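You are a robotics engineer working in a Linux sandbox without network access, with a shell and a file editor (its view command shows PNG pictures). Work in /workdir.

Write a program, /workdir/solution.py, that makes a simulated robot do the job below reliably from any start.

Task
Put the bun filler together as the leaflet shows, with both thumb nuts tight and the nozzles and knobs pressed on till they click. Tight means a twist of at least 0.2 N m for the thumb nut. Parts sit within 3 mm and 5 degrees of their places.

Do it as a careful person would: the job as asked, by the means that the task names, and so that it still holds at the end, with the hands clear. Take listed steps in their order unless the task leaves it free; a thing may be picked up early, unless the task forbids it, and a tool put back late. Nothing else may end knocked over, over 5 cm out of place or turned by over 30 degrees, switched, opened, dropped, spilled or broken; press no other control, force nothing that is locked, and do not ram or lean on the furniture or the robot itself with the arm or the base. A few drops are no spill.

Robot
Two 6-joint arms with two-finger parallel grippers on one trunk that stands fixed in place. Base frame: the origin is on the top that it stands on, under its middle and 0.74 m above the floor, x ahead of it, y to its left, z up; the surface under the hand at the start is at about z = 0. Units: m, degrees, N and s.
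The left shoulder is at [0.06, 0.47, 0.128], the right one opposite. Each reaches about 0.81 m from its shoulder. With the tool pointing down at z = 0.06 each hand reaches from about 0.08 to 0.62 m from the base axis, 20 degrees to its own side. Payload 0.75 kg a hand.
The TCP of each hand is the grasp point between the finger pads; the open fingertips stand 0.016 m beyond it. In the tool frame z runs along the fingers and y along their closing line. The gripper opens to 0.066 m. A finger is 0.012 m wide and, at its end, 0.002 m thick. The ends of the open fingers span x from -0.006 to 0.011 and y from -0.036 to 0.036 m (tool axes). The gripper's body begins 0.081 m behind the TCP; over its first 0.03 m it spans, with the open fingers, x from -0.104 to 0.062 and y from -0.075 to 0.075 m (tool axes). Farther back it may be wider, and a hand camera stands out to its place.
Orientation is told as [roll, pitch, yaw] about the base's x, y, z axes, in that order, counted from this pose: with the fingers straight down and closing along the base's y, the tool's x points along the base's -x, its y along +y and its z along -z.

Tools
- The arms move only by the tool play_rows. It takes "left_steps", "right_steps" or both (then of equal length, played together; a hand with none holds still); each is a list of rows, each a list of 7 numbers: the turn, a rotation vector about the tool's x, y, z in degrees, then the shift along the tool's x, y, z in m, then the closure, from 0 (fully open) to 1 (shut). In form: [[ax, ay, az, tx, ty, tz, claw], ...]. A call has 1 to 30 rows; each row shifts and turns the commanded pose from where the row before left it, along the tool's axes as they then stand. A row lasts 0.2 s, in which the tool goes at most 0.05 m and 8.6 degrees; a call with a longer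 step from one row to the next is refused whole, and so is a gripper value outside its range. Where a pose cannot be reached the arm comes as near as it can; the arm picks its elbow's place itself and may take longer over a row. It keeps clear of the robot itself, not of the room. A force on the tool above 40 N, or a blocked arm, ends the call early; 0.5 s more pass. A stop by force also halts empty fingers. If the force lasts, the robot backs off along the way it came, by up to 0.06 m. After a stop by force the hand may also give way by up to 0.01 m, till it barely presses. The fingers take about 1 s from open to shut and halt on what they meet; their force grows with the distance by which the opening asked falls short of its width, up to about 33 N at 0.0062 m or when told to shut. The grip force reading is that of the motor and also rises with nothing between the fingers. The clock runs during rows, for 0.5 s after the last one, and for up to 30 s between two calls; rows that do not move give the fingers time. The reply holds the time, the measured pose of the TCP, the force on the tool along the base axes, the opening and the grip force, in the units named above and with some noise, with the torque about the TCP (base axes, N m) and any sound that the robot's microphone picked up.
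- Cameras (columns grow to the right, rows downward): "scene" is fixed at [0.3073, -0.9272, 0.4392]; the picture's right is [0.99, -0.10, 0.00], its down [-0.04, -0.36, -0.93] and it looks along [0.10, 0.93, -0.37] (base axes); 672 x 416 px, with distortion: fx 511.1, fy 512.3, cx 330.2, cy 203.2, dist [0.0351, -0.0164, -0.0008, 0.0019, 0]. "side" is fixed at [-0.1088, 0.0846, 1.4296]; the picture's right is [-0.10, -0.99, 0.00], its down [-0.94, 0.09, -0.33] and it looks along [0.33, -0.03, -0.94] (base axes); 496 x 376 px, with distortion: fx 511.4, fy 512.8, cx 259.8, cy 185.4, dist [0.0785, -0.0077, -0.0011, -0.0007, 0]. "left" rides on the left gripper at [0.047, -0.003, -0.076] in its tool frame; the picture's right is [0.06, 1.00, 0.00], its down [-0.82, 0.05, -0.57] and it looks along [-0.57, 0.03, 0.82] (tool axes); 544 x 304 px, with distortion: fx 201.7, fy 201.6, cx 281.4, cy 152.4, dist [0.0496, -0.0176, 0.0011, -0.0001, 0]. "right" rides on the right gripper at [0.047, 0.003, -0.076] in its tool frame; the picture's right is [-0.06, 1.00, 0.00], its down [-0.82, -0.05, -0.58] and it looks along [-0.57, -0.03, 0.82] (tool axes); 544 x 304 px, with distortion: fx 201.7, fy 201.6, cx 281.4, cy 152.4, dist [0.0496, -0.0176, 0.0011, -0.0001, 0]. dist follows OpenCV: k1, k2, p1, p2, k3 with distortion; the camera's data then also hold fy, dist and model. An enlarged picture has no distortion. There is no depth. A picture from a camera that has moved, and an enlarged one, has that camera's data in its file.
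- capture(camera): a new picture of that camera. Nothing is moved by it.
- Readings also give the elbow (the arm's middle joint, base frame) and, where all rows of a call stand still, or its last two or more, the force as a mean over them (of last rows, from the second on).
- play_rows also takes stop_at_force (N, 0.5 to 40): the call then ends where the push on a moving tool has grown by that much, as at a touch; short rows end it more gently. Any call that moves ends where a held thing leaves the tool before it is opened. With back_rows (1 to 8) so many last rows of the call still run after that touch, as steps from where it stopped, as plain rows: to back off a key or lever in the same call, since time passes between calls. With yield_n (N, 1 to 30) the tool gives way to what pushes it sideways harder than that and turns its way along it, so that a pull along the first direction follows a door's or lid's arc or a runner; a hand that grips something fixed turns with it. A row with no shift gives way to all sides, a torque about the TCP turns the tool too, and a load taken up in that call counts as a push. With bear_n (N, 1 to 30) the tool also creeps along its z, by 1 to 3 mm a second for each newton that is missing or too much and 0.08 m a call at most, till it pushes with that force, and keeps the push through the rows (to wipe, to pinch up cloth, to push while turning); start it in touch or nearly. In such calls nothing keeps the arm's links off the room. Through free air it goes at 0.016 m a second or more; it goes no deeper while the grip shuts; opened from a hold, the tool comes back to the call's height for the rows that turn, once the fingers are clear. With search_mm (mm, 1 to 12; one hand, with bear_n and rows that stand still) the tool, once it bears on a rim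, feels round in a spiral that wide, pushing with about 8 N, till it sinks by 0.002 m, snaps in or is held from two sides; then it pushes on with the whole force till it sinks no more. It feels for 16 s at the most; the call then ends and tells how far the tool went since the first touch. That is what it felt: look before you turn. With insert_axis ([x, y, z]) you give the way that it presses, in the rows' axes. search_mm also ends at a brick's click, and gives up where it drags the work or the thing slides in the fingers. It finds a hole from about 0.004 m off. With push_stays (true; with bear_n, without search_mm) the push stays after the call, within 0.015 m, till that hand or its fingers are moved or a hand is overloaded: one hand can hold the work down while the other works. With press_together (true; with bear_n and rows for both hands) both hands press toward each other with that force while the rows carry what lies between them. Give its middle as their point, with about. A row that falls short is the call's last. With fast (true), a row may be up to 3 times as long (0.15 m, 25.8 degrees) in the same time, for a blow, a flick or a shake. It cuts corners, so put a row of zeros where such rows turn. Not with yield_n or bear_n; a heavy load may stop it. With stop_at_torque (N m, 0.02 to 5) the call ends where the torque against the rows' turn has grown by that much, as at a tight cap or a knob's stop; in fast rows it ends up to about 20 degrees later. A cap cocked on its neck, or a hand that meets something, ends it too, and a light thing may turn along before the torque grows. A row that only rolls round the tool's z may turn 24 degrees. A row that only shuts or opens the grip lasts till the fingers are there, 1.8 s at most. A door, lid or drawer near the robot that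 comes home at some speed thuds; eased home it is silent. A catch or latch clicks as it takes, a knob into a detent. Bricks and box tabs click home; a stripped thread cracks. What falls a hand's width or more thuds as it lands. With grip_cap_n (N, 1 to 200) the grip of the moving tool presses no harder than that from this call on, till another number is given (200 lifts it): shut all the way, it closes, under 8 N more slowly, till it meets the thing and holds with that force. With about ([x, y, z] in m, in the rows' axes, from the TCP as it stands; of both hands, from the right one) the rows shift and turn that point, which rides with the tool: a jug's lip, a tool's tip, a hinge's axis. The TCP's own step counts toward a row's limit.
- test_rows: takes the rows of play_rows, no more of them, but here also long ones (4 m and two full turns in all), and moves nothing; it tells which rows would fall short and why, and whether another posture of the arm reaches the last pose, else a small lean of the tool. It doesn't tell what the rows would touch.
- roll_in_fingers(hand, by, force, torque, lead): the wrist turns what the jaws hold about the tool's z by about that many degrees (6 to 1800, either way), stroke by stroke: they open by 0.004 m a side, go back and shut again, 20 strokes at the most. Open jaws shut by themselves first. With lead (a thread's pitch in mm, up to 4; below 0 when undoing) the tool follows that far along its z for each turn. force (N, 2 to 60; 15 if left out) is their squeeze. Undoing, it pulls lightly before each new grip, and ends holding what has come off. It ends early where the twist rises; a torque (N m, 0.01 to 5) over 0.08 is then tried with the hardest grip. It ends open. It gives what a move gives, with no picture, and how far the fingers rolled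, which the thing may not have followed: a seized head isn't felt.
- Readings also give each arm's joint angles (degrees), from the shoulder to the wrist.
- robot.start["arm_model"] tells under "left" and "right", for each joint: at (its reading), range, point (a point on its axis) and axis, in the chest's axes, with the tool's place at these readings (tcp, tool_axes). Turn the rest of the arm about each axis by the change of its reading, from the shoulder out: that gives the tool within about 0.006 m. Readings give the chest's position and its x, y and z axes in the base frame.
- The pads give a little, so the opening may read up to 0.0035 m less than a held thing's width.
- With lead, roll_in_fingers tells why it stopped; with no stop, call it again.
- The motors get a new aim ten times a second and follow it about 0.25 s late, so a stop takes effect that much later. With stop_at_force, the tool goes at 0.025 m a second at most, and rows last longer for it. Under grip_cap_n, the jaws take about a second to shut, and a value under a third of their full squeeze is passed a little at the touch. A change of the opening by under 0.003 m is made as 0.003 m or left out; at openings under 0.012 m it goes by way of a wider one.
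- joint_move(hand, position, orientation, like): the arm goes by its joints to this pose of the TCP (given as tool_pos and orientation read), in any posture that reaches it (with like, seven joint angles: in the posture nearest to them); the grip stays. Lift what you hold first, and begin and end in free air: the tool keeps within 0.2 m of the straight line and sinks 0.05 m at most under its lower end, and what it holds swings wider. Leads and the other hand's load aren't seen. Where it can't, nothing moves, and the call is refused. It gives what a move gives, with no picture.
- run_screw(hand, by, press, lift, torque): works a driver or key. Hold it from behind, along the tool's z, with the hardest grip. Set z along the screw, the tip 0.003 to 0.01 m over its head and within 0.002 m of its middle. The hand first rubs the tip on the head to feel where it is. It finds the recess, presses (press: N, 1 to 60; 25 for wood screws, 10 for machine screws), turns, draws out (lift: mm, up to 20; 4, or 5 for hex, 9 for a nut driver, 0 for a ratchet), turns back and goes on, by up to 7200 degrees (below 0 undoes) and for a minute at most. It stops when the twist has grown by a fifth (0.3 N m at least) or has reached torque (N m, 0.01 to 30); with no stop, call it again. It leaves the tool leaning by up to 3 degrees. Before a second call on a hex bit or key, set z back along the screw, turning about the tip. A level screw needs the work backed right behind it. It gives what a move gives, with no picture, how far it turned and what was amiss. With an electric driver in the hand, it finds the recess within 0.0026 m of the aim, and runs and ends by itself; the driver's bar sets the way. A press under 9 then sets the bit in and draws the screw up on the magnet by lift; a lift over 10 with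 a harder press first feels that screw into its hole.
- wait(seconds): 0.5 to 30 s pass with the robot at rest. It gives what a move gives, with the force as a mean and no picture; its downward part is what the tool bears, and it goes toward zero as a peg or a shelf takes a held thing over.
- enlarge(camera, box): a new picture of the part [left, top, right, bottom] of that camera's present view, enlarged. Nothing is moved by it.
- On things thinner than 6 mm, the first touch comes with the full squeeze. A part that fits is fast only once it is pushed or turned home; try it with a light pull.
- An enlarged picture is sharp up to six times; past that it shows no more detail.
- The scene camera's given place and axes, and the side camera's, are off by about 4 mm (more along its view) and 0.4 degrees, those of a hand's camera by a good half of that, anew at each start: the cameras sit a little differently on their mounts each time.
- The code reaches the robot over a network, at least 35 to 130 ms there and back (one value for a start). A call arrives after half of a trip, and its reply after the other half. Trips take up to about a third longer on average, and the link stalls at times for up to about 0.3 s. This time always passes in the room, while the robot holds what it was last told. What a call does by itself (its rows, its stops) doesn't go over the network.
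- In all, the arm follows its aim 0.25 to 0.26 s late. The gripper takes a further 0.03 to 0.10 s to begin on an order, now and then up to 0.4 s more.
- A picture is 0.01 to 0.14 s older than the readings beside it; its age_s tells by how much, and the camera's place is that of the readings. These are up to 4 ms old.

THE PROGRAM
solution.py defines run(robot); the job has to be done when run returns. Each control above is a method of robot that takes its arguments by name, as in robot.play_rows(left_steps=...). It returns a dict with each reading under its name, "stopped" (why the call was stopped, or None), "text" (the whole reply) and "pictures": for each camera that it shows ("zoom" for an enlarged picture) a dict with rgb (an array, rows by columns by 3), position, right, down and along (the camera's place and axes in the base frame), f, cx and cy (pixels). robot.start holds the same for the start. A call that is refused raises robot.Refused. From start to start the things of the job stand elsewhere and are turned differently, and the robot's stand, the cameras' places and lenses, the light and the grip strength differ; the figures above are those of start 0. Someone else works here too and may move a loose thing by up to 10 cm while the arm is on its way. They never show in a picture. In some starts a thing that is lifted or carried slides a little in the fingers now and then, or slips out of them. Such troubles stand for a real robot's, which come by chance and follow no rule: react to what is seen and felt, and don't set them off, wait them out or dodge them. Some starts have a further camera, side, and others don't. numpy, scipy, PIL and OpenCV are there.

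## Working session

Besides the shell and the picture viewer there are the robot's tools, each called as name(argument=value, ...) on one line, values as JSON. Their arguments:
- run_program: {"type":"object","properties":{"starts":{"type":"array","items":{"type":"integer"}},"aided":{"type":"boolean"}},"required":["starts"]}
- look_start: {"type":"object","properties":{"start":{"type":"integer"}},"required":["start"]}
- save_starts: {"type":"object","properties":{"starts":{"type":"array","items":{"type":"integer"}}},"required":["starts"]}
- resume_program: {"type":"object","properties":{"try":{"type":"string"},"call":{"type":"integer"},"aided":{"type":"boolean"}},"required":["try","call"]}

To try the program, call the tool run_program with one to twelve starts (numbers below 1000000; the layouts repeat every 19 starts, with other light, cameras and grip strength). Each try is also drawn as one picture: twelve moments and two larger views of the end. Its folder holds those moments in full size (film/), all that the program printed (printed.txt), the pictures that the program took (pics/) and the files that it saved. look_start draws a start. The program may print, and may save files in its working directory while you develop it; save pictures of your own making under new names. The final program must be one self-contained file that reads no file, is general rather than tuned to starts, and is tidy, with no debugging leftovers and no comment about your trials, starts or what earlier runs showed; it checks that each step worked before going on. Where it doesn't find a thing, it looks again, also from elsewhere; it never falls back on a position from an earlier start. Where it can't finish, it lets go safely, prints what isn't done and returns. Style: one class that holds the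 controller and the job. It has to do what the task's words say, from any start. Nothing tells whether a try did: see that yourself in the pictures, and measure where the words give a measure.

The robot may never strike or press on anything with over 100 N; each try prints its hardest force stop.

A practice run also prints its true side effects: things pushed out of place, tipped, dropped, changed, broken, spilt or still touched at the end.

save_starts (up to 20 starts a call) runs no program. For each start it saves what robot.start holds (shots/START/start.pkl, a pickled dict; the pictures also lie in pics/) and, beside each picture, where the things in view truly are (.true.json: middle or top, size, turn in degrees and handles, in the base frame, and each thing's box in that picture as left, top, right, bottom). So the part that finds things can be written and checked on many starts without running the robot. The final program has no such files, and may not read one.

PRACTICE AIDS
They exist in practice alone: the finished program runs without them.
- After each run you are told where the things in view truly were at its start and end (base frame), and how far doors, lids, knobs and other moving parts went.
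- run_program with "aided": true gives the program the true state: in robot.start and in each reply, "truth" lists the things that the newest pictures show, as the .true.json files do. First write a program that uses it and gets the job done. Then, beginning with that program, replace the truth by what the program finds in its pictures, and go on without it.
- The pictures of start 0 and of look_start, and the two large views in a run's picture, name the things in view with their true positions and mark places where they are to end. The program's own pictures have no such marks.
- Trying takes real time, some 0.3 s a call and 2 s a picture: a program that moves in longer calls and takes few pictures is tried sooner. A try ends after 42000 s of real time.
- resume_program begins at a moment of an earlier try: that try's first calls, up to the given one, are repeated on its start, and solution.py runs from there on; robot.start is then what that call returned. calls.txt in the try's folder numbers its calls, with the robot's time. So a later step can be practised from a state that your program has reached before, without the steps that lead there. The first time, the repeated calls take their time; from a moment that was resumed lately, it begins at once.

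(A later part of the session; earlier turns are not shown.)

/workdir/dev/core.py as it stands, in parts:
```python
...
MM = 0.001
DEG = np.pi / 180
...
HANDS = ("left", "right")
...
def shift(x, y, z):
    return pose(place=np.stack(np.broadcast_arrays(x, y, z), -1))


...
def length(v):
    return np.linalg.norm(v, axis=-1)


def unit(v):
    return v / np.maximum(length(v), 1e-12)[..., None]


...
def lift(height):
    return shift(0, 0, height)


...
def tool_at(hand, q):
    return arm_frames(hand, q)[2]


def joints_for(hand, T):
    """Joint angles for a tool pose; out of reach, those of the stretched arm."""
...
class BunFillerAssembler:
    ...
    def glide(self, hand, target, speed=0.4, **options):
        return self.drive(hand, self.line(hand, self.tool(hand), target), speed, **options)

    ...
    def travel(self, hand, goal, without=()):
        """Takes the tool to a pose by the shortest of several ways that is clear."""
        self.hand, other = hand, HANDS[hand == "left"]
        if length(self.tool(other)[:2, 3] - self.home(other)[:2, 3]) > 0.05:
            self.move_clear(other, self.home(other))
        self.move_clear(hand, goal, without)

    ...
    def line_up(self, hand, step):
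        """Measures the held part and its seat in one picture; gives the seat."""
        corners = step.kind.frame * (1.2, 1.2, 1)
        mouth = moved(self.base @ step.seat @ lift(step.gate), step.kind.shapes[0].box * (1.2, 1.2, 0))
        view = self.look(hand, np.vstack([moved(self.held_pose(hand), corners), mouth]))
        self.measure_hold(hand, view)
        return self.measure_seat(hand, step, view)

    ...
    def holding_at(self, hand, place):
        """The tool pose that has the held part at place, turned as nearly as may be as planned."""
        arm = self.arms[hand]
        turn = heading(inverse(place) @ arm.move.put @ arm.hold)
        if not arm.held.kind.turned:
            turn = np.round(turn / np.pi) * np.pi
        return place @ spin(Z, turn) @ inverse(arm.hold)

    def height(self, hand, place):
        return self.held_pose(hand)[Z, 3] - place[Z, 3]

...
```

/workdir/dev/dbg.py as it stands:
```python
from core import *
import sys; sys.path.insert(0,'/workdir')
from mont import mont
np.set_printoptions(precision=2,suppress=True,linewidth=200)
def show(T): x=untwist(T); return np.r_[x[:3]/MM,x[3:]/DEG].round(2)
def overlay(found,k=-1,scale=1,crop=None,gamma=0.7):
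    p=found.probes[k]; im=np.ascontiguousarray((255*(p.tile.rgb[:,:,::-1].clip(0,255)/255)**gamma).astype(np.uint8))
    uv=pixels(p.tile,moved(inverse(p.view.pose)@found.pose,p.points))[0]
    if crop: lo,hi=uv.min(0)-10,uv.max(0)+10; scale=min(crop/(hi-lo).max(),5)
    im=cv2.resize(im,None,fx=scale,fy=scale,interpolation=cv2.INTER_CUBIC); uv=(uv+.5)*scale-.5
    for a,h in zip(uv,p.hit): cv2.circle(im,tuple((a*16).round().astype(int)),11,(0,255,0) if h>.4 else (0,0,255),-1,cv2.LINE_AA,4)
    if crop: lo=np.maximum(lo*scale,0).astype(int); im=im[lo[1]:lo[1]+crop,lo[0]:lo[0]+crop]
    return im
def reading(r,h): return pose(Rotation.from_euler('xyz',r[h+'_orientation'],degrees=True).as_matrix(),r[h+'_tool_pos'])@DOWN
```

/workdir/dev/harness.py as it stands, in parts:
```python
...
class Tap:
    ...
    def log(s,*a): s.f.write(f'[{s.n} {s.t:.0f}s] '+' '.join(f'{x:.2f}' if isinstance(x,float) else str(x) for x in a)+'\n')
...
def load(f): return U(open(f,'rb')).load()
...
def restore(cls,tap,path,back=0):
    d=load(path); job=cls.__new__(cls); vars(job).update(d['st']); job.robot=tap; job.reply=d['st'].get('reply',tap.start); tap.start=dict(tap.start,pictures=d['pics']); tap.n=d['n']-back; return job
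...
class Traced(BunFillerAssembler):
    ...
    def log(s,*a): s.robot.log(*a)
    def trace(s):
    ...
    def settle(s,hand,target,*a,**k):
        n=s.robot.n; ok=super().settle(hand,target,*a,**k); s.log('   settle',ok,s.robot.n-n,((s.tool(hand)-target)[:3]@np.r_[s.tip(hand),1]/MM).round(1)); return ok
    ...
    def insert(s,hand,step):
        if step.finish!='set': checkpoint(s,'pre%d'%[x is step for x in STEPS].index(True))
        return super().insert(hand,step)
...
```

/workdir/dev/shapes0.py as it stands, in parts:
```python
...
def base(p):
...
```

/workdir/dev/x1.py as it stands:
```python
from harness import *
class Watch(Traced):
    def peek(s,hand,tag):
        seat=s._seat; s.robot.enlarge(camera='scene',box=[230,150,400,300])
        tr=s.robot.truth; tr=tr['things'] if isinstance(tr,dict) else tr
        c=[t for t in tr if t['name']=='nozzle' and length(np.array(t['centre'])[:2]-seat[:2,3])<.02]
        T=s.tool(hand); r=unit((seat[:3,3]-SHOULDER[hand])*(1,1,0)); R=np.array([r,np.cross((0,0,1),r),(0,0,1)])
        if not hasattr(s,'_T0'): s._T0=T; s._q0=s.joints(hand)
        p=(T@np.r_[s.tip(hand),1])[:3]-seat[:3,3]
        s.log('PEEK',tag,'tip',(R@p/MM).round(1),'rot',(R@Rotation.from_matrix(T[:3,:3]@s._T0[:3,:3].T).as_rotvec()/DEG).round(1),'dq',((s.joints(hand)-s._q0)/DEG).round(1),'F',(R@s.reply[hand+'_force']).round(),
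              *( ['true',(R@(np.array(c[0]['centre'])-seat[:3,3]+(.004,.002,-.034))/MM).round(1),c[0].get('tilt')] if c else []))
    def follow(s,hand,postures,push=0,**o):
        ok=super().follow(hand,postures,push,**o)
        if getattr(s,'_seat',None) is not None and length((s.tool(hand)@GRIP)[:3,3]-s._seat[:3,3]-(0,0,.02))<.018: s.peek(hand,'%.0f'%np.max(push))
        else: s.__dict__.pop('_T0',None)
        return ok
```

resume_program(try="029_start1", call=237, aided=true)

```text
start 1: the program ran to its end; ended at 688 s after 262 calls; force stops 0; side effects: none; picture: runs/032_start1/film.png
truly, at the start (base frame, m): filler base middle [0.348, 0.02, 0.076], turned -90.0 degrees; inlet valve middle [0.078, 0.018, 0.011], turned 62.0 degrees; outlet valve middle [0.233, -0.157, 0.011], turned -95.0 degrees; pump barrel middle [0.468, 0.396, 0.035], turned -179.0 degrees; piston middle [0.447, -0.284, 0.044], turned -8.0 degrees; rod guide middle [0.098, -0.147, 0.008], turned -172.0 degrees; inlet valve middle [0.332, -0.217, 0.011], turned -8.0 degrees; outlet valve middle [0.459, -0.119, 0.011], turned 118.0 degrees; pump barrel middle [0.312, 0.318, 0.035], turned -24.0 degrees; piston middle [0.449, 0.033, 0.044], turned -173.0 degrees; rod guide middle [0.059, -0.079, 0.008], turned -20.0 degrees; clamp plate middle [0.211, 0.349, 0.005], turned 92.0 degrees; push bar middle [0.395, 0.283, 0.007], turned -76.0 degrees; hopper lid middle [0.589, 0.316, 0.018], turned -136.0 degrees; thumb nut middle [0.341, -0.307, 0.011], turned -43.0 degrees; nozzle middle [0.164, -0.216, 0.018], turned 174.0 degrees
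truly, at the end (base frame, m): filler base middle [0.347, 0.02, 0.076], turned -90.0 degrees; inlet valve middle [0.364, -0.067, 0.047], turned 137.0 degrees; pump barrel middle [0.468, 0.396, 0.035], turned -179.0 degrees; piston middle [0.447, -0.284, 0.044], turned -8.0 degrees; rod guide middle [0.098, -0.147, 0.008], turned -172.0 degrees; inlet valve middle [0.364, -0.013, 0.047], turned 7.0 degrees; outlet valve middle [0.308, -0.067, 0.047], turned 44.0 degrees; pump barrel middle [0.312, 0.318, 0.035], turned -24.0 degrees; piston middle [0.449, 0.033, 0.044], turned -173.0 degrees; rod guide middle [0.059, -0.079, 0.008], turned -20.0 degrees; clamp plate middle [0.211, 0.349, 0.005], turned 92.0 degrees; push bar middle [0.395, 0.283, 0.007], turned -76.0 degrees; hopper lid middle [0.589, 0.316, 0.018], turned -136.0 degrees; thumb nut middle [0.341, -0.307, 0.011], turned -43.0 degrees; nozzle middle [0.307, -0.014, 0.071], turned 15.0 degrees; thumb nut middle [0.184, 0.0, 0.011], turned -140.0 degrees
Setback: the nozzle is not where it was
Setback: the nozzle is not home
```

```bash
cd /workdir && ./lg 032 | grep -E "STEP|PLAN|PEEK|PLACED|PRINT|STOP|TEXT|DONE|FAILED|Error|checkp" | cut -c1-190 | head -90
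```

```text
[237 357s] STEP 16 nozzle
[237 357s] PLAN nozzle [202. -221. 17.] right -40/50 cost 17.5 to [230. 175. 0.] 0s
[237 357s] PLAN nozzle [546. -325. 16.] right 0/0 cost 20.5 to [255. -241. 18.] 0s
[240 364s] PRINT Setback: the nozzle is not where it was
[243 367s] STEP 16 nozzle
[247 372s] PLAN nozzle [546. -325. 16.] right 0/0 cost 20.5 to [255. -241. 18.] 0s
[247 372s] PLAN nozzle [134. -210. 16.] right 50/-40 cost 19.0 to [180. -225. 0.] 0s
[261 403s] PLAN nozzle [546. -325. 16.] right 0/0 cost 20.5 to [255. -241. 18.] 0s
[261 403s] PLAN nozzle [181. -223. 0.] right 5/5 cost 2.1 to seat 0s
[270 415s] checkpoint pre16
[276 422s] PEEK 0 tip [-0.3 0.7 12.3] rot [0. 0. 0.] dq [0. 0. 0. 0. 0. 0.] F [3. 1. 4.] true [-0.1 1. 12.] 1
[278 424s] PEEK 0 tip [0.7 -0.7 4.4] rot [-0.1 -0.3 -0.1] dq [-0.1 0.3 0.9 -0.1 -1.5 0.1] F [3. -1. 11.] true [0.3 0.6 4.2] 1
[280 425s] PEEK 0 tip [0.8 -0.5 3.4] rot [-0. -0.4 -0.] dq [-0.1 0.2 1.2 -0.1 -1.9 0.1] F [4. -1. 15.] true [0.3 0.6 3.2] 1
[282 428s] PEEK 1 tip [0.7 -0.5 2.7] rot [0.1 -0.7 -0.2] dq [-0.1 0. 1.7 -0. -2.4 0.3] F [-4. -1. 8.] true [0.3 0.6 3.2] 1
[284 429s] PEEK 9 tip [0.6 -0.6 2.7] rot [0. -0.7 -0.] dq [-0.1 -0. 1.8 -0. -2.5 0.1] F [8. -1. 14.] true [0.3 0.6 3.2] 1
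[286 431s] PEEK 15 tip [-1.2 0.1 0.3] rot [0.4 0.1 -0.2] dq [-0.2 0.4 1.5 0.4 -1.8 0.1] F [12. -2. 19.] true [-2.5 1.3 1.2] 6
[288 432s] PEEK 5 tip [-1.1 0.2 0.3] rot [0.3 0.1 -0.2] dq [-0.1 0.4 1.5 0.3 -1.8 0.2] F [-2. -1. 14.] true [-2.5 1.3 1.2] 6
[290 434s] PEEK 8 tip [-1.1 0.2 0.3] rot [0.3 0.1 -0.1] dq [-0.1 0.4 1.5 0.3 -1.8 0.1] F [-5. -2. 15.] true [-2.5 1.3 1.2] 6
[292 435s] PEEK 11 tip [-1.1 0.1 0.3] rot [0.3 0.1 -0.1] dq [-0.1 0.4 1.5 0.3 -1.8 0.1] F [-0. -2. 18.] true [-2.5 1.3 1.2] 6
[294 436s] PEEK 14 tip [-1.1 0.2 0.3] rot [0.4 0.1 -0.1] dq [-0.2 0.4 1.4 0.4 -1.8 -0.] F [-7. -3. 17.] true [-2.5 1.3 1.2] 6
[296 437s] PEEK 17 tip [-1.2 0. 0.3] rot [0.5 0.2 -0.1] dq [-0.2 0.5 1.3 0.5 -1.6 -0.1] F [-2. -1. 21.] true [-2.5 1.3 1.2] 6
[298 439s] PEEK 20 tip [-1.2 0.1 0.2] rot [0.8 0.2 -0.2] dq [-0.4 0.5 1.3 0.8 -1.6 -0.3] F [-6. -1. 20.] true [-2.5 1.3 1.2] 6
[300 440s] PEEK 23 tip [-1.1 0. 0.2] rot [0.8 0.2 -0.2] dq [-0.4 0.5 1.3 0.8 -1.6 -0.3] F [-1. -3. 25.] true [-2.5 1.3 1.2] 6
[302 441s] PEEK 0 tip [-1. 0.2 -0.] rot [-0. 0.1 -0.4] dq [0. 0.5 1.4 -0.1 -1.7 0.5] F [-1. -2. 7.] true [-1.6 1.8 1.2] 6
[308 450s] PLACED nozzle [0.7 2. -1.6 4.6 1.4 -0.] clicked False truth nozzle [-7. -2. 2.] tilt 6
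[331 479s] PLACED nozzle [0.4 1.4 -0.3 3.6 3.1 -0.] clicked False truth nozzle [-6. -3. 1.] tilt 5
[352 507s] PLACED nozzle [0.4 1.6 -0.8 3.9 2.4 -0.] clicked False truth nozzle [-5. -3. 1.] tilt 5
[374 536s] PLACED nozzle [0.5 1.7 -1.2 3.8 1.3 -0.] clicked False truth nozzle [-6. -2. 1.] tilt 5
[374 536s] PRINT Setback: the nozzle is not home
[377 539s] STEP 16 nozzle
[377 539s] PLAN nozzle [313. -13. 35.] right 5/5 cost 2.4 to seat 0s
[384 548s] PEEK 0 tip [-0.3 0.8 17.3] rot [0. 0. 0.] dq [0. 0. 0. 0. 0. 0.] F [3. -0. 4.] true [-1. 1.2 1.] 5
[387 550s] checkpoint pre16
[393 556s] PEEK 0 tip [0.6 -0.3 13.2] rot [0. 0. 0.] dq [0. 0. 0. 0. 0. 0.] F [4. -0. 4.] true [0.3 0.8 13.] 1
[395 558s] PEEK 0 tip [0.6 -0.8 5.2] rot [0.1 -0.3 0.] dq [-0.1 0.1 1.3 0.1 -1.6 -0.1] F [0. 0. 7.] true [0.4 0.5 5.] 1
[397 561s] PEEK 1 tip [1. -0.5 2.8] rot [-0.1 -0.8 0.1] dq [0. -0.2 2.1 -0.1 -2.7 0.] F [1. 0. 7.] true [0.4 0.5 3.] 1
[399 562s] PEEK 9 tip [0.7 -0.7 2.8] rot [-0.1 -0.6 0.1] dq [0. -0.1 2. -0.1 -2.5 0.] F [0. 0. 7.] true [0.4 0.5 3.] 1
[401 564s] PEEK 15 tip [0.5 -0.7 2.6] rot [-0.1 -0.5 -0.] dq [0. -0.1 2. -0.1 -2.5 0.1] F [12. 1. 16.] true [0.4 0.5 3.] 1
[403 565s] PEEK 0 tip [0.6 -0.6 2.5] rot [0. -0.6 0.1] dq [-0. -0.1 2.1 0. -2.6 -0.1] F [6. 0. 13.] true [0.4 0.5 3.] 1
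[405 568s] PEEK 1 tip [0.7 -0.6 2.3] rot [-0.1 -0.8 -0.] dq [0.1 -0.3 2.4 -0.1 -3. 0.1] F [4. -0. 10.] true [0.4 0.5 3.] 2
[407 570s] PEEK 5 tip [0.7 -0.6 2.3] rot [-0.1 -0.8 -0.] dq [0. -0.2 2.3 -0.1 -2.9 0.1] F [-3. 2. 7.] true [0.4 0.5 3.] 2
[409 571s] PEEK 8 tip [0.6 -0.6 2.3] rot [-0.1 -0.8 0.1] dq [0. -0.2 2.3 -0.1 -2.9 0.] F [7. -0. 13.] true [0.4 0.5 3.] 2
[411 572s] PEEK 11 tip [0.6 -0.6 2.3] rot [-0.1 -0.8 -0.] dq [0. -0.2 2.4 -0.1 -2.9 0.1] F [4. -2. 13.] true [0.4 0.5 3.] 2
[413 574s] PEEK 14 tip [0.3 -0.8 1.9] rot [-0.2 -0.7 -0.] dq [0. -0.2 2.4 -0.2 -2.9 0.1] F [15. -2. 16.] true [-0.4 0. 2.] 2
[414 575s] TEXT ['heard: snap'] ['heard']
[415 575s] PEEK 17 tip [-0.1 -0.8 -0.1] rot [-0.2 -0.6 -0.1] dq [0.1 -0.1 2.6 -0.2 -3. 0.3] F [21. -3. 22.] true [-0.9 0.9 -0.] 4
[417 576s] PEEK 0 tip [0. -0.6 -0.1] rot [-0.2 -0.5 -0.1] dq [0.1 -0. 2.4 -0.2 -2.9 0.3] F [-6. 0. 0.] true [-0.9 0.9 -0.] 4
[423 584s] PLACED nozzle [0.4 1.4 -0.7 3. 1. -0.] clicked True truth nozzle [-5. -2. 1.] tilt 4
[423 584s] checkpoint 16
[423 584s] STEP 17 nozzle
[423 584s] PLAN nozzle [546. -325. 16.] right 0/0 cost 20.8 to [264. -250. 18.] 0s
[438 611s] PLAN nozzle [266. -250. 17.] right -40/50 cost 17.8 to [130. 75. 0.] 1s
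[453 639s] PLAN nozzle [130. 75. 1.] right 5/5 cost 2.2 to seat 0s
[465 654s] checkpoint pre17
[471 662s] PEEK 0 tip [1.4 -0.3 13.1] rot [0. 0. 0.] dq [0. 0. 0. 0. 0. 0.] F [2. 0. 4.]
[473 663s] PEEK 0 tip [1.6 0.1 5.1] rot [-0.1 -0.2 -0.1] dq [0. 0.4 0.7 -0.1 -1.3 0.2] F [3. 1. 8.]
[475 666s] PEEK 1 tip [1.2 -0.2 2.8] rot [0.1 -0.4 -0.] dq [-0.1 0.3 1.3 0.1 -2. -0.1] F [-2. -1. 5.]
[477 668s] PEEK 9 tip [0.4 -0.2 2.4] rot [0.1 -0.1 -0.2] dq [-0.1 0.4 1.2 0.1 -1.7 0.] F [11. -2. 10.]
[479 669s] PEEK 5 tip [0.3 -0.2 2.4] rot [0. -0.1 -0.2] dq [-0. 0.4 1.2 -0. -1.7 0.2] F [6. -2. 12.]
[481 670s] PEEK 8 tip [0.4 -0.2 2.3] rot [0.1 -0.2 -0.2] dq [-0.1 0.4 1.3 0.1 -1.9 0.] F [11. -1. 16.]
[483 672s] PEEK 11 tip [0.4 -0.2 2.2] rot [0.1 -0.2 -0.2] dq [-0.1 0.4 1.3 0.1 -1.9 0.] F [9. -2. 15.]
[485 673s] PEEK 14 tip [-0.2 -0.2 -0.2] rot [0.1 0.1 -0.1] dq [-0.1 0.6 1.4 0.1 -1.9 -0.1] F [7. -2. 13.]
[486 674s] TEXT ['heard: snap'] ['heard']
[487 674s] PEEK 17 tip [-0.3 -0.3 -0.6] rot [0.1 0.1 -0.1] dq [-0.1 0.6 1.4 0.1 -2. 0.] F [14. -0. 19.]
[489 675s] PEEK 0 tip [-0.2 -0. -0.7] rot [0.2 0.1 -0.] dq [-0.1 0.7 1.4 0.2 -2. -0.1] F [4. -1. 5.]
[495 682s] PLACED nozzle [-0.9 1.1 -1.8 1.8 1.8 0.] clicked True truth outlet valve [-4. -1. -23.] tilt 1
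[495 682s] checkpoint 17
[495 682s] DONE 18
[499 688s] checkpoint end
```

```bash
cd /workdir && cat > dev/x2.py <<'E'
from x1 import *
class Trial(Traced):
    peek=Watch.peek
    def trial(s,hand,step,bias,grip=None):
        s._seat=s.base@step.seat; s.clicked=False
        s.travel(hand,lift(step.over+.012)@s.holding_at(hand,s.base@step.seat))
        seat=s.line_up(hand,step); home=s.holding_at(hand,seat)
        s.settle(hand,lift(step.gate+4*MM)@home,(1.0,2.5),3)
        s.glide(hand,lift(1*MM)@home,.25,free=False)
        s.__dict__.pop('_T0',None); s.peek(hand,f'bias {bias} start')
        out=unit((seat[:3,3]-SHOULDER[hand])*(1,1,0)); h0=s.height(hand,seat); seen=False
        for push in np.arange(5,24,2):
            s.follow(hand,[joints_for(hand,shift(*out*bias*MM*push)@home)],push,rest=1)
            if s.clicked: break
            if not seen and s.height(hand,seat)<h0-2*MM: seen=True; s.peek(hand,f'   jump {push}')
        s.peek(hand,f'   end {push} {s.clicked}')
        s.follow(hand,[joints_for(hand,home)]*2,push=.5)
        for pull in (8,14,20,26):
            s.follow(hand,[joints_for(hand,lift(.006)@home)]*2,push=-pull*s.clicked,rest=1)
            if not s.clicked: break
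        s.log('PULLED',pull,s.clicked); s.glide(hand,lift(step.over+.012)@home,free=False)
def go(robot,run,name,biases):
    import glob
    s=restore(Trial,Tap(robot),glob.glob(f'/workdir/runs/{run}*/ck_{name}.pkl')[0]); s.trace(); s.snaps=False
    try:
        for b in biases: s.trial(s.hand,STEPS[int(name[3:])],b)
    except Exception: s.log(traceback.format_exc())
E
cat > solution.py <<'E'
import sys; sys.path.insert(0,'/workdir/dev')
from x2 import *
def run(robot): go(robot,'032_start1','pre16',[.2,0,.1,.3,.4,.2,0,.1,.3,.4])
E
```

```text
(no output)
```

resume_program(try="032_start1", call=387, aided=true)

```text
start 1: the program ran to its end; ended at 724 s after 191 calls; force stops 0; side effects: fl nozzle0 is still touched; picture: runs/033_start1/film.png
truly, at the start (base frame, m): filler base middle [0.348, 0.02, 0.076], turned -90.0 degrees; inlet valve middle [0.078, 0.018, 0.011], turned 62.0 degrees; outlet valve middle [0.233, -0.157, 0.011], turned -95.0 degrees; pump barrel middle [0.468, 0.396, 0.035], turned -179.0 degrees; piston middle [0.447, -0.284, 0.044], turned -8.0 degrees; rod guide middle [0.098, -0.147, 0.008], turned -172.0 degrees; inlet valve middle [0.332, -0.217, 0.011], turned -8.0 degrees; outlet valve middle [0.459, -0.119, 0.011], turned 118.0 degrees; pump barrel middle [0.312, 0.318, 0.035], turned -24.0 degrees; piston middle [0.449, 0.033, 0.044], turned -173.0 degrees; rod guide middle [0.059, -0.079, 0.008], turned -20.0 degrees; clamp plate middle [0.211, 0.349, 0.005], turned 92.0 degrees; push bar middle [0.395, 0.283, 0.007], turned -76.0 degrees; hopper lid middle [0.589, 0.316, 0.018], turned -136.0 degrees; thumb nut middle [0.341, -0.307, 0.011], turned -43.0 degrees; nozzle middle [0.164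, -0.216, 0.018], turned 174.0 degrees
truly, at the end (base frame, m): filler base middle [0.346, 0.018, 0.076], turned -90.0 degrees; inlet valve middle [0.363, -0.069, 0.047], turned 137.0 degrees; outlet valve middle [0.308, -0.015, 0.047], turned -108.0 degrees; pump barrel middle [0.468, 0.396, 0.035], turned -179.0 degrees; piston middle [0.447, -0.284, 0.044], turned -8.0 degrees; rod guide middle [0.098, -0.147, 0.008], turned -172.0 degrees; inlet valve middle [0.363, -0.015, 0.047], turned 7.0 degrees; outlet valve middle [0.307, -0.069, 0.047], turned 44.0 degrees; pump barrel middle [0.312, 0.318, 0.035], turned -24.0 degrees; piston middle [0.449, 0.033, 0.044], turned -173.0 degrees; rod guide middle [0.059, -0.079, 0.008], turned -20.0 degrees; clamp plate middle [0.211, 0.349, 0.005], turned 92.0 degrees; push bar middle [0.395, 0.283, 0.007], turned -76.0 degrees; hopper lid middle [0.589, 0.316, 0.018], turned -136.0 degrees; thumb nut middle [0.341, -0.307, 0.011], turned -43.0 degrees; nozzle middle [0.305, -0.017, 0.105], turned 15.0 degrees
```

```bash
cd /workdir && ./lg 033 | grep -E "PEEK|PULLED|PRINT|STOP|Error|hold \[" | sed 's/dq \[[^]]*\]//; s/^\[[^]]*\]//' | cut -c1-190 | head -90
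```

```text
 hold [3.6 0.1 11.9] axis [-1.7 2.] w 34.20
 PEEK bias 0.2 start tip [0.9 -0.6 5.2] rot [0. 0. 0.]  F [6. 0. 13.] true [1.3 -0.9 5.] 2
 PEEK end 13 True tip [-0. -0.5 0.7] rot [-0.1 0.4 0.]  F [-1. 1. 14.] true [-0.1 -0.5 0.] 1
 PULLED 26 False
 hold [3.5 0.2 11.7] axis [-1.5 1.6] w 34.20
 PEEK bias 0 start tip [2. 1.6 9.6] rot [0. 0. 0.]  F [8. -2. 17.] true [1.2 1.2 9.] 1
 PEEK jump 21 tip [-2.3 0.5 -2.1] rot [-0.3 1.5 0.4]  F [0. 1. 18.] true [-3.3 1. 2.] 7
 PEEK end 23 False tip [-2.3 0.6 -2.2] rot [-0.2 1.4 0.4]  F [17. 0. 28.] true [-3.3 1. 2.] 7
 PULLED 8 False
 hold [2.4 0.1 7.2] axis [5.8 0.8] w 33.50
 PEEK bias 0.1 start tip [0. -0.5 6.3] rot [0. 0. 0.]  F [5. 0. 8.] true [-0.1 -0.7 6.] 1
 PEEK jump 5 tip [0.4 -0.7 4.1] rot [-0.3 -0.2 0.]  F [-4. 0. 12.] true [-0.1 -0.7 4.] 1
 PEEK end 13 True tip [0.4 -0.9 0.4] rot [-0.5 0.2 0.2]  F [-4. 3. 14.] true [-0.1 -0.7 0.] 1
 PULLED 26 False
 hold [2.5 0. 7.] axis [5.9 0.8] w 33.50
 PEEK bias 0.3 start tip [-0.5 -0.8 4.6] rot [0. 0. 0.]  F [8. -0. 13.] true [0. -0.9 4.] 1
 PEEK end 11 True tip [-0.4 -0.9 0.5] rot [-0.3 0.5 0.1]  F [-5. 1. 14.] true [0. -0.9 0.] 1
 PULLED 26 False
 hold [2.5 0. 6.9] axis [5.7 0.8] w 33.50
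 PEEK bias 0.4 start tip [-0. -0.7 5.1] rot [0. 0. 0.]  F [7. -1. 14.] true [-0.1 -0. 5.] 1
 PEEK end 11 True tip [-0.3 -0.7 0.6] rot [-0.2 0.4 0.1]  F [-8. 1. 14.] true [-0.1 -0. 0.] 1
 PULLED 26 False
 hold [2.4 0.1 6.9] axis [5.3 1.1] w 33.50
 PEEK bias 0.2 start tip [-1.2 -0.1 6.6] rot [0. 0. 0.]  F [3. -1. 10.] true [-1.3 0.3 6.] 1
 PEEK jump 7 tip [-1.6 -0.4 4.2] rot [-0.4 0.3 0.1]  F [-12. 1. 13.] true [-1.3 0.3 4.] 1
 PEEK end 13 True tip [-1.6 -0.4 0.4] rot [-0.4 0.6 0.1]  F [-4. 1. 19.] true [-1.3 0.3 0.] 0
 PULLED 20 False
 hold [2.4 0.1 6.8] axis [5.2 1.1] w 33.50
 PEEK bias 0 start tip [-1. -0.8 4.9] rot [0. 0. 0.]  F [8. -1. 14.] true [-1.3 -0.5 5.] 1
 PEEK jump 9 tip [-0.9 -0.7 2.] rot [-0.1 -0.2 0.2]  F [13. 1. 18.] true [-1.3 -0.5 2.] 1
 PEEK end 13 True tip [-0.9 -0.9 0.9] rot [-0.2 -0.2 0.2]  F [5. 2. 18.] true [-1.3 -0.5 0.] 1
 PULLED 26 False
 hold [2.5 0. 6.8] axis [5.2 1.1] w 33.50
 PEEK bias 0.1 start tip [-0.4 -0.7 5.7] rot [0. 0. 0.]  F [4. -2. 12.] true [0.5 -0.8 5.] 1
 PEEK end 7 True tip [-0.3 -0.7 0.8] rot [-0.4 -0.2 0.4]  F [-5. 0. 11.] true [0. 0. 1.] 1
 PULLED 26 True
 hold [2.5 0.1 6.9] axis [5. 1.1] w 33.50
 PEEK bias 0.3 start tip [0.8 -0.7 8.4] rot [0. 0. 0.]  F [8. -1. 18.] true [0.9 -1. 8.] 1
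 PEEK jump 7 tip [0.3 -1. 3.6] rot [-0.3 0.7 0.3]  F [-12. 0. 14.] true [0.9 -1. 4.] 1
 PEEK end 11 True tip [0.5 -0.9 0.7] rot [-0.5 1.1 0.3]  F [-19. 2. 14.] true [0.9 -1. 0.] 2
 PULLED 26 True
 hold [2.4 0.1 6.7] axis [3.4 1.3] w 33.50
 PEEK bias 0.4 start tip [0.7 -1.2 8.2] rot [0. 0. 0.]  F [7. -1. 14.] true [1. -0.9 8.] 1
 PEEK jump 7 tip [0.2 -1. 4.4] rot [-0.1 0.4 0.]  F [-11. -0. 13.] true [1. -0.9 4.] 1
 PEEK end 13 True tip [0.2 -1. 0.7] rot [-0.5 1. 0.1]  F [-16. 1. 15.] true [1. -0.9 0.] 1
 PULLED 20 False
```

```bash
cd /workdir && for s in 0 1; do ./lg 029 $s | grep -E "STEP|PLAN.*seat| bear " | awk '/STEP/{st=$5" "$6} /PLAN/{h=$0; sub(/.*\] /,"",h); sub(/ cost.*/,"",h)} / bear /{sub(/^\[[^]]*\]/,""); print st, h, $0}' | cut -c1-75 | head -34; done
```

```text
inlet valve right 10/10  bear 9 [-0.1 -0.6 0.1] [0.6 -0.1 2.7] F [-2.6, -3.
inlet valve right 10/10  bear 15 [-0.4 -0.6 -0.9] [0.6 -0.4 1.7] F [10.3, 1
inlet valve right 10/10  bear 16 [-0.6 -0.8 0.4] [0.8 -0.6 0.4] F [1.5, 1.9
inlet valve right 20/20  bear 9 [0.3 0. -0.3] [-0. 0.3 4.4] F [8.7, 8.8, 9.
inlet valve right 20/20  bear 15 [-0.8 -1.3 -0.8] [1.3 -0.8 4.] F [11.3, 10
inlet valve right 20/20  bear 9 [0.5 -0.1 -0.2] [0.1 0.5 3.3] F [0.7, -1.6,
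inlet valve right 20/20  bear 15 [-0.1 -0.8 -1.7] [0.8 -0.1 1.8] F [14.1, 1
inlet valve right 20/20  bear 16 [-0.1 -0.8 1.5] [0.8 -0.1 1.5] F [9.1, 9.2
outlet valve right 0/0  bear 16 [0.9 0. -0.4] [0. 0.9 -0.4] F [0.6, 1.8, 17
outlet valve right 0/0  bear 9 [1. 0.5 1.] [-0.5 1. 6.1] F [-9.9, -9.4, 10.
outlet valve right 0/0  bear 15 [0.9 0.4 1.] [-0.4 1. 6.1] F [2.2, 8.8, 23.
outlet valve right 0/0  bear 21 [0.8 0.2 -1.6] [-0.2 0.8 3.5] F [2.2, 10.5,
outlet valve right 0/0  bear 9 [1. 0.5 0.9] [-0.5 1. 3.4] F [-9.1, -8.8, 9.
outlet valve right 0/0  bear 15 [1. 0.3 0.9] [-0.3 1. 3.3] F [5.2, 11.4, 23
outlet valve right 0/0  bear 21 [0.5 -0. -0.2] [0. 0.5 2.2] F [0.0, 7.9, 26
outlet valve right 0/0  bear 16 [0.5 0.1 2.2] [-0.1 0.6 2.2] F [-11.2, -8.7
outlet valve right 0/0  bear 16 [0. -0.4 -0.7] [0.4 0. -0.7] F [3.6, 5.0, 1
outlet valve right 0/0  bear 9 [0.8 1. 1.] [-1. 0.8 6.3] F [-7.3, -7.7, 13.
outlet valve right 0/0  bear 15 [1. 0.7 0.2] [-0.6 1. 5.6] F [3.0, 5.0, 25.
outlet valve right 0/0  bear 21 [0.7 0.6 -2.2] [-0.6 0.7 3.1] F [-3.9, -3.4
outlet valve right 0/0  bear 9 [0.7 0.5 1.] [-0.5 0.7 3.] F [0.6, -0.3, 17.
outlet valve right 0/0  bear 15 [0.8 0.6 1.1] [-0.6 0.8 3.1] F [-3.2, -3.4,
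outlet valve right 0/0  bear 21 [0.8 0.6 0.9] [-0.6 0.8 2.9] F [2.4, 4.4, 3
outlet valve right 0/0  bear 9 [-0.3 0.5 1.] [-0.5 -0.3 4.6] F [-6.8, -5.7,
outlet valve right 0/0  bear 15 [-0.2 0.5 1.] [-0.5 -0.2 4.6] F [-4.9, -3.6
outlet valve right 0/0  bear 21 [-0.2 0.4 0.9] [-0.4 -0.2 4.6] F [-1.9, 1.9
outlet valve right 0/0  bear 9 [-1.2 -1.4 -4.7] [1.4 -1.2 6.3] F [-5.6, -7.
outlet valve right 0/0  bear 9 [-1.1 -1.3 0.9] [1.3 -1.1 5.3] F [-6.1, -6.6
outlet valve right 0/0  bear 15 [-1.1 -1.3 0.9] [1.3 -1.1 5.3] F [-5.4, -6.
outlet valve right 0/0  bear 21 [-1.1 -1.4 0.8] [1.4 -1.1 5.2] F [-1.9, -1.
outlet valve right 0/0  bear 9 [1. 0.2 1.] [-0.2 1. 3.5] F [-6.0, -8.8, 13.
outlet valve right 0/0  bear 15 [1. 0.1 0.9] [-0.1 1. 3.5] F [2.1, 2.3, 24.
outlet valve right 0/0  bear 21 [0.8 -0.1 0.6] [0.1 0.8 3.1] F [0.3, 1.4, 3
outlet valve right 0/0  bear 9 [0. -0. 0.9] [0. 0. 3.3] F [-2.5, -2.1, 19.0
inlet valve right 10/10  bear 16 [-0.6 -0.5 -0.1] [0.5 -0.6 -0.1] F [9.3, 1
inlet valve right -10/-10  bear 9 [0.3 -0.1 1.] [0.1 0.3 3.1] F [4.9, 4.1, 
inlet valve right -10/-10  bear 15 [0.1 -0. 0.9] [0. 0.1 3.] F [6.9, 2.9, 2
inlet valve right -10/-10  bear 16 [-0.8 -0.7 0.5] [0.6 -0.8 0.5] F [8.8, 5
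outlet valve right 0/0  bear 16 [0.5 0.5 -1.4] [-0.5 0.5 -1.4] F [6.1, 11.3
outlet valve right 0/0  bear 9 [0.3 0.4 1.] [-0.4 0.3 4.8] F [1.7, 4.7, 21.
outlet valve right 0/0  bear 15 [0.3 0.3 0.9] [-0.3 0.3 4.7] F [0.9, 5.1, 2
outlet valve right 0/0  bear 21 [-0. -0.5 -2.5] [0.5 -0. 1.3] F [2.5, 8.5, 
outlet valve right 0/0  bear 16 [-0.1 -0.4 1.2] [0.4 -0.1 1.2] F [-2.1, 1.1
outlet valve right 0/0  bear 9 [-0.5 0.3 -2.] [-0.3 -0.6 2.5] F [2.1, 2.5, 
outlet valve right 0/0  bear 16 [-0.3 0.4 0.2] [-0.4 -0.3 0.2] F [1.8, 2.3,
barrel  left 10/10  bear 6 [-0.4 1.6 -0.1] [-1.6 -0.4 -0.1] F [2.6, -4.4, 1
barrel  left 20/20  bear 6 [0.6 0.7 0.1] [-0.7 0.6 0.1] F [0.5, -3.5, 3.3] 
clamp plate left 20/20  bear 6 [1.8 -0.9 1.1] [0.9 1.8 1.1] F [9.0, -16.2, 
thumb nut right 0/0  bear 5 [1.3 -0.1 1.1] [0.1 1.3 15.9] F [5.6, 4.6, 13.2
piston  left 20/20  bear 9 [-1. -2.4 -2.1] [2.4 -1. 36.1] F [-4.3, -5.3, 6.
piston  left 20/20  bear 9 [-1.1 -2. -1.7] [2. -1.1 29.2] F [-5.3, -6.2, 6.
piston  left 20/20  bear 9 [-0.3 -1.5 -1.5] [1.5 -0.3 21.8] F [-1.8, -0.6, 
piston  left 20/20  bear 9 [0.1 -0.6 -2.1] [0.6 0.1 13.4] F [5.4, 8.0, 13.5
piston  left 20/20  bear 9 [-0.4 -1.2 -1.4] [1.2 -0.4 7.5] F [6.3, 10.3, 15
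piston  left 20/20  bear 15 [-1.8 -3.7 -6.] [3.7 -1.8 2.9] F [3.0, 4.9, 14.
piston  left 20/20  bear 16 [0.1 -1.1 0.6] [1.1 0.1 0.6] F [0.0, -1.0, 18.3
piston  right 10/10  bear 9 [-1. -2. -2.8] [2. -1. 32.7] F [-1.7, -0.5, 9.3
piston  right 10/10  bear 9 [-0.1 -1.2 -1.3] [1.2 -0.1 16.2] F [1.7, 2.3, 1
piston  right 10/10  bear 15 [-2.5 -5. -9.] [5. -2.5 8.5] F [3.0, 4.2, 13.6
piston  right 10/10  bear 16 [0.1 -1.2 1.1] [1.2 0.1 1.2] F [5.3, 7.4, 23.1
rod guide right 20/20  bear 16 [0. -0.8 -0.1] [0.8 0. -0.1] F [9.7, 13.4, 2
rod guide right 10/10  bear 16 [0.8 0.6 -0.7] [-0.6 0.8 -0.7] F [10.9, 14.5
push bar left 20/20  bear 5 [1.3 2.5 -8.7] [-2.4 1.3 12.7] F [-6.4, 7.1, -1
push bar left 20/20  bear 6 [1.5 1.3 -1.3] [-1.3 1.5 -1.3] F [4.8, -8.7, 15
knob  right 10/10  bear 9 [-2.9 -1. 0.1] [1. -2.9 8.4] F [-6.5, -8.4, 8.9] 
knob  right 10/10  bear 15 [-3. -1.4 -0.1] [1.3 -3. 8.3] F [0.7, 1.2, 17.4]
knob  right 10/10  bear 12 [-0.4 -1.7 1.9] [1.7 -0.4 1.9] F [-3.9, -5.0, 14
knob  right 10/10  bear 18 [-0.9 -2.1 1.6] [2.1 -0.9 1.6] F [3.4, 7.0, 21.1
```

```bash
cd /workdir && ./lg 031 | sed -n '1,44p' | cut -c1-140; ls runs/031_start1/dbg | head -24 | tr '\n' ' '
```

```text
[834 1405s] STEP 14 knob
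[834 1405s] MISSING []
[834 1405s] PLAN knob [241. 8. -1.] right 15/15 cost 5.2 to seat 0s
[834 1405s] PLAN knob [366. -384. 1.] right 15/15 cost 5.2 to seat 0s
[838 1413s] locate seek q0.78 e136 [0.9 0.5 0.9 0.3 -0.2 -0.]
[840 1416s] settle True 2 [0.5 0.9 -1.8]
[841 1416s] locate seek q0.71 e136 [0.3 -0.3 -0.6 0.4 -0.2 0.]
[844 1420s] settle True 3 [0.7 0.1 -0.6]
[847 1422s] measure_hold fit q0.67 e98 [0.3 0.2 -0.4 0.2 -0.2 -0.]
[847 1422s] measure_hold seek q0.67 e98 [0.3 0.2 -0.4 0.2 -0.2 -0.]
[847 1422s] hold [3.5 0.1 11.8] axis [-15. 0.4] w 20.20
[850 1427s] measure_hold fit q0.62 e196 [-0.1 0.1 -0. 0.1 0.4 0.]
[850 1427s] measure_hold seek q0.62 e196 [-0.1 0.1 -0. 0.1 0.5 0.]
[850 1427s] hold [3.6 0.1 11.8] axis [-15.4 0.2] w 20.20
[850 1427s] measure_filler seek q0.57 e736 [3. 1.6 1.6 1. -1.4 -0.5]
[850 1427s] measure_seat fit q0.84 e32 [-0. -0.1 -0. 0. 0. 0.]
[853 1432s] settle False 3 [-3.6 0.8 -0.8]
[854 1433s] stir from [-2.2 0. 8.8] F [4.7, 8.9, 15.2]
[856 1437s] bear 9 [-2.3 -2. 0.6] [2. -2.3 8.4] F [-4.8, -5.0, 8.8] 20.20
[857 1439s] bear 15 [-2.7 -2.5 0.3] [2.6 -2.7 8.] F [5.7, 8.9, 22.8] 20.20
[857 1439s] SINK False [2.6 -2.7 8.] F [5.7, 8.9, 22.8]
[860 1440s] measure_hold fit q0.60 e182 [0.3 0.1 0.2 0.2 -1.5 -0.]
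[860 1440s] measure_hold seek q0.59 e184 [0.3 0. 0.2 0.2 -1.6 -0.]
[860 1440s] hold [3.5 0.2 11.6] axis [-13.9 0.4] w 20.20
[860 1440s] measure_filler seek q0.52 e661 [0.9 2.2 -0.4 0.7 -0.1 -0.1]
[860 1440s] measure_seat fit q0.71 e32 [0.4 -0.2 0. 0. 0.4 -0.]
[863 1445s] settle True 3 [0.9 -0.4 -0.1]
[864 1446s] stir from [-0.7 2.3 11.1] F [7.8, 9.5, 7.0]
[866 1450s] stir from [-0. 1.2 3.] F [9.4, 13.4, 5.5]
[868 1455s] bear 9 [-0.7 -1.7 1.] [1.7 -0.7 3.] F [-4.0, -4.4, 9.3] 20.20
[869 1457s] bear 15 [-0.7 -1.9 0.7] [1.9 -0.7 2.7] F [3.0, 5.5, 20.6] 20.20
[870 1459s] TEXT ['heard: snap'] ['heard']
[870 1459s] bear 21 [-1.5 -3. -0.3] [3. -1.5 1.7] F [3.1, 8.0, 27.7] 20.20
[870 1459s] SINK True [3. -1.5 1.7] F [3.1, 8.0, 27.7]
[871 1460s] PRESS 23 True 0:-0.5,-1.2,1.5/4
[877 1467s] measure_filler seek q0.47 e660 [1.1 1.4 0.1 0.5 -0.1 -0.3]
[877 1467s] placement fit q0.67 e276 [1.2 -0.4 1.4 -0.6 1.4 0.]
[877 1467s] placement seek q0.69 e274 [1.8 -0.5 -2. -0.4 1.3 0.]
[877 1467s] PLACED knob [-0.2 -0.1 -0. -0.6 1.4 0.] clicked True 
[877 1467s] checkpoint 14
[877 1467s] STEP 15 knob
[877 1467s] PLAN knob [241. 8. -1.] right 5/5 cost 3.7 to seat 0s
[880 1472s] locate seek q0.77 e136 [-1. 1.6 1.4 0.1 -0. -0.]
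[881 1474s] settle True 1 [1.2 -0.7 -0.4]
0838_locate_seek.jpg 0841_locate_seek.jpg 0847_measure_hold_fit.jpg 0847_measure_hold_seek.jpg 0850_measure_filler_seek.jpg 0850_measure_hold_fit.jpg 0850_measure_hold_seek.jpg 0850_measure_seat_fit.jpg 0860_measure_filler_seek.jpg 0860_measure_hold_fit.jpg 0860_measure_hold_seek.jpg 0860_measure_seat_fit.jpg 0877_measure_filler_seek.jpg 0877_placement_fit.jpg 0877_placement_seek.jpg 0880_locate_seek.jpg 0882_locate_seek.jpg 0888_measure_hold_fit.jpg 0888_measure_hold_seek.jpg 0891_measure_filler_seek.jpg 0891_measure_hold_fit.jpg 0891_measure_hold_seek.jpg 0891_measure_seat_fit.jpg 0905_measure_filler_seek.jpg 
```

```bash
cd /workdir/dev && for r in "029 0" "029 1" "031 1" "032 1"; do ../lg $r | grep settle | awk '{print $4,$5}' | sort | uniq -c | tr '\n' ';'; echo; done; python - <<'E'
from harness import *
d=load('/workdir/runs/031_start1/ck_end.pkl')['st']
for m in d['moves']:
    if 1421<m['t0']<1447 or 1476<m['t0']<1490:
        h=m['h']; e=((tool_at(h,m['q'])-tool_at(h,m['goal']))[:3]@np.r_[m['tip'],1]/MM)
        print(int(m['t0']),m['free'],'want',((m['goal']-m['q0'])/DEG).round(2),'err',((m['q']-m['goal'])/DEG).round(2),'d',m['d'].round(1),'miss',e.round(1),'drift',(m['drift']/MM).round(1),round(m['droop']/DEG,2))
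E
```

```text
      1 False 2;     66 False 3;      6 False 5;     28 True 1;     10 True 2;      2 True 3;
      1 False 1;      5 False 3;      1 False 4;      2 False 5;     35 True 1;     16 True 2;     10 True 3;      1 True 4;
      2 False 3;      8 True 1;     11 True 2;      7 True 3;
     14 True 1;      5 True 2;      1 True 3;      1 True 4;
1422 True want [ 41.56  35.41 -81.8   -2.21  46.89   1.88] err [ 0.61 -2.1   3.1  -0.23 -1.14 -0.59] d [ 1.  1. -1. -1.  1.  1.] miss [-8.2 -3.5  2.2] drift [6.  0.8] -0.33
1426 True want [-0.37  1.31  1.22 -0.   -2.81  0.71] err [ 0.48 -1.16  1.46  0.01 -0.71 -0.95] d [-1.  1.  1. -1. -1.  1.] miss [-5.6 -0.1  2.8] drift [ 4.  -0.9] -0.47
1429 True want [-0.48  1.16 -1.46 -0.01  0.71  0.95] err [ 0.34 -0.58  1.04 -0.01 -0.26 -1.08] d [-1.  1. -1. -1.  1.  1.] miss [-4.2 -0.7 -0.5] drift [ 2. -1.] -0.65
1430 True want [-0.34  0.58 -1.04  0.01  0.26  1.08] err [ 0.37 -0.17  0.41 -0.02 -0.05 -1.04] d [-1.   1.  -1.  -0.9  1.   1. ] miss [-3.6  0.8 -0.8] drift [-0.  -1.3] -0.61
1431 False want [-0.37  0.09  1.8   0.03 -2.08  0.98] err [ 0.14 -0.19 -0.54  0.    0.03 -1.58] d [-1.   1.   1.  -0.5 -1.   1. ] miss [0.  2.1 5.1] drift [-1.8 -1. ] -0.56
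1439 False want [-0.14  0.65 -3.76  0.1   2.63  1.24] err [ 0.16 -0.49  1.15 -0.04 -0.56 -1.32] d [-1.  1. -1.  1.  1.  1.] miss [-2.2 -1.  -1.8] drift [-1.8 -1. ] -0.56
1440 True want [-0.41  1.45 -0.91  0.17  0.92  1.08] err [ 0.29 -0.39  0.65  0.08 -0.3  -1.04] d [-1.  1. -1.  1.  1.  1.] miss [-3.2  0.6  0. ] drift [-1.8 -1. ] -0.56
1442 True want [-0.29  0.39 -0.65 -0.08  0.3   1.04] err [ 0.11 -0.18  0.14  0.14 -0.07 -1.31] d [-1.   1.  -1.   0.2  1.   1. ] miss [-1.4  0.6  1. ] drift [-3.4 -0.7] -0.56
1443 True want [-0.11  0.18 -0.14 -0.14  0.07  1.31] err [-0.16  0.05 -0.06  0.19  0.01 -1.57] d [-1.  1. -1. -1.  1.  1.] miss [ 0.9 -0.4 -0.1] drift [-4.1 -0.4] -0.62
1444 False want [ 0.16 -0.15  2.16 -0.18 -2.01  1.52] err [-0.13 -0.37 -0.51 -0.02 -0.05 -1.55] d [ 0.6 -0.5  1.  -1.  -1.   1. ] miss [2.3 0.7 6.7] drift [-3.7 -0.6] -0.62
1476 True want [-0.09  0.13 -0.45  0.57  0.07  0.95] err [ 0.21 -0.13  0.23 -0.57  0.14 -0.93] d [-0.5  1.  -1.   1.   1.   1. ] miss [-0.5 -1.5 -0.1] drift [ 0.2 -3.5] -0.58
1478 True want [ 0.   -1.87 -1.81 -0.    3.68  0.  ] err [ 0.33 -0.23  0.85 -0.44 -0.56 -0.43] d [-0.5 -1.  -1.   1.   1.   1. ] miss [-2.  -1.6 -2.2] drift [-0.  -4.3] -0.58
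1480 True want [-17.91  -3.71 -22.94   2.95  27.73 -30.72] err [ 0.57  0.31 -0.35 -0.22 -0.11 -0.66] d [-1.  1. -1.  1.  1. -1.] miss [-2.2  3.9 -0.9] drift [-1.  -5.1] -0.43
1483 True want [-0.73 -0.67  4.37  0.49 -3.64  0.34] err [ 0.26  0.18 -0.89 -0.12 -0.06 -1.11] d [-1. -1.  1.  1. -1.  1.] miss [0.7 3.9 3.3] drift [-2.1 -3.1] -0.37
1485 True want [-0.26 -0.18  0.89  0.12  0.06  1.11] err [ 0.12 -0.05 -0.36 -0.1  -0.2  -1.28] d [-1.  -1.   1.   1.  -0.4  1. ] miss [0.8 2.  2.5] drift [-1.8 -1.2] -0.59
1486 True want [-0.12  0.05  0.36  0.1   0.2   1.28] err [-0.02 -0.12  0.14 -0.06 -0.21 -1.33] d [-1.  -0.5  1.   1.   1.   1. ] miss [ 0.6 -0.   0.3] drift [-1.4 -0.2] -0.76
1488 False want [ 0.02  0.04  1.84  0.07 -1.68  1.24] err [ 0.03 -0.1   0.43 -0.12 -0.3  -1.35] d [-0.8 -0.1  1.   1.  -1.   1. ] miss [-0.1 -0.5 -1.4] drift [-1.1 -0.2] -0.78
1489 False want [-0.03  0.09  0.89  0.12 -1.    1.28] err [-0.01 -0.26 -0.51 -0.03  0.22 -1.25] d [-1.   0.8  1.   1.  -1.   1. ] miss [0.9 0.7 5.1] drift [-1.1 -0.2] -0.78
```

```bash
cd /workdir/dev && python - <<'E'
from harness import *
for run in ('031_start1','029_start0','032_start1'):
    d=load(f'/workdir/runs/{run}/ck_end.pkl')['st']; M=[m for m in d['moves'] if m['ok'] and m['free']]
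    for h in HANDS:
        for lo,hi in ((0,500),(500,1150),(1150,3000)):
            mm=[m for m in M if m['h']==h and lo<m['t0']<=hi]
            if len(mm)<8: continue
            e=np.array([(m['q']-m['goal'])/DEG for m in mm]); dd=np.array([m['d'] for m in mm])
            print(run,h,lo,len(mm),'j4 +/-',*[np.median(e[dd[:,3]*s>.9,3]).round(2) for s in (1,-1)],'j6 +/-',*[np.median(e[dd[:,5]*s>.9,5]).round(2) for s in (1,-1)])
    rows=[]
    for m in M:
        h=m['h']; A,B=tool_at(h,m['q0']),tool_at(h,m['goal']); e=((tool_at(h,m['q'])-B)[:3]@np.r_[m['tip'],1]/MM)
        rows.append([length((A-B)[:3,3]),*m['drift']/MM,*(e[:2]+m['drift']/MM),*e[:2]])
    R=np.array(rows)
    for lo,hi in ((0,.005),(.005,.02),(.02,.06),(.06,.15),(.15,.3),(.3,2)):
        r=R[(R[:,0]>lo)&(R[:,0]<=hi)]
        if len(r)>5:
            k=(r[:,1:3]*r[:,3:5]).sum()/(r[:,1:3]**2).sum(); print('   dist',lo,hi,len(r),'k %.2f rms now %.1f best %.1f none %.1f'%(k,np.sqrt((r[:,5:]**2).sum(1).mean()),np.sqrt(((r[:,3:5]-k*r[:,1:3])**2).sum(1).mean()),np.sqrt((r[:,3:5]**2).sum(1).mean())))
E
```

```text
031_start1 left 0 54 j4 +/- 0.04 0.01 j6 +/- -0.1 0.01
031_start1 left 500 52 j4 +/- 0.22 0.16 j6 +/- -0.66 0.11
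031_start1 left 1150 49 j4 +/- 0.29 0.44 j6 +/- -1.23 -1.29
031_start1 right 0 53 j4 +/- -0.05 -0.05 j6 +/- -0.2 0.08
031_start1 right 500 38 j4 +/- -0.15 0.08 j6 +/- -1.26 -0.1
031_start1 right 1150 133 j4 +/- -0.21 0.11 j6 +/- -1.0 0.01
   dist 0 0.005 112 k 1.16 rms now 1.4 best 1.3 none 3.3
   dist 0.005 0.02 49 k 0.64 rms now 3.1 best 2.9 none 3.5
   dist 0.02 0.06 111 k 0.82 rms now 2.7 best 2.7 none 3.6
   dist 0.06 0.15 37 k 0.57 rms now 2.7 best 2.5 none 2.8
   dist 0.15 0.3 42 k 0.32 rms now 3.5 best 3.2 none 3.3
   dist 0.3 2 28 k -0.43 rms now 7.6 best 5.0 none 5.3
029_start0 left 0 16 j4 +/- -0.12 -0.09 j6 +/- -0.04 0.25
029_start0 left 500 110 j4 +/- -0.15 0.11 j6 +/- -2.15 -0.08
029_start0 left 1150 251 j4 +/- -0.51 0.08 j6 +/- -2.16 -2.28
029_start0 right 0 62 j4 +/- 0.11 0.08 j6 +/- -0.03 0.04
029_start0 right 500 55 j4 +/- 0.26 0.31 j6 +/- -0.14 0.01
029_start0 right 1150 58 j4 +/- 0.54 0.54 j6 +/- -0.24 -0.13
   dist 0 0.005 41 k 1.25 rms now 2.6 best 1.8 none 9.4
   dist 0.005 0.02 190 k 0.99 rms now 2.7 best 2.7 none 6.4
   dist 0.02 0.06 101 k 2.50 rms now 13.8 best 7.1 none 20.9
   dist 0.06 0.15 54 k 1.80 rms now 5.8 best 4.0 none 10.3
   dist 0.15 0.3 99 k 1.46 rms now 6.5 best 5.9 none 10.2
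   dist 0.3 2 67 k 1.28 rms now 7.4 best 7.2 none 10.3
032_start1 left 0 16 j4 +/- 0.04 -0.11 j6 +/- -0.01 -0.01
032_start1 right 0 80 j4 +/- -0.07 -0.06 j6 +/- -0.03 0.1
032_start1 right 500 40 j4 +/- -0.04 -0.08 j6 +/- -0.01 0.07
   dist 0 0.005 11 k 1.00 rms now 1.4 best 1.4 none 1.8
   dist 0.005 0.02 16 k 0.88 rms now 1.0 best 1.0 none 1.4
   dist 0.02 0.06 46 k 0.18 rms now 1.8 best 1.5 none 1.5
   dist 0.06 0.15 34 k -0.49 rms now 2.1 best 1.6 none 1.6
   dist 0.15 0.3 25 k 0.02 rms now 2.1 best 1.8 none 1.8
```

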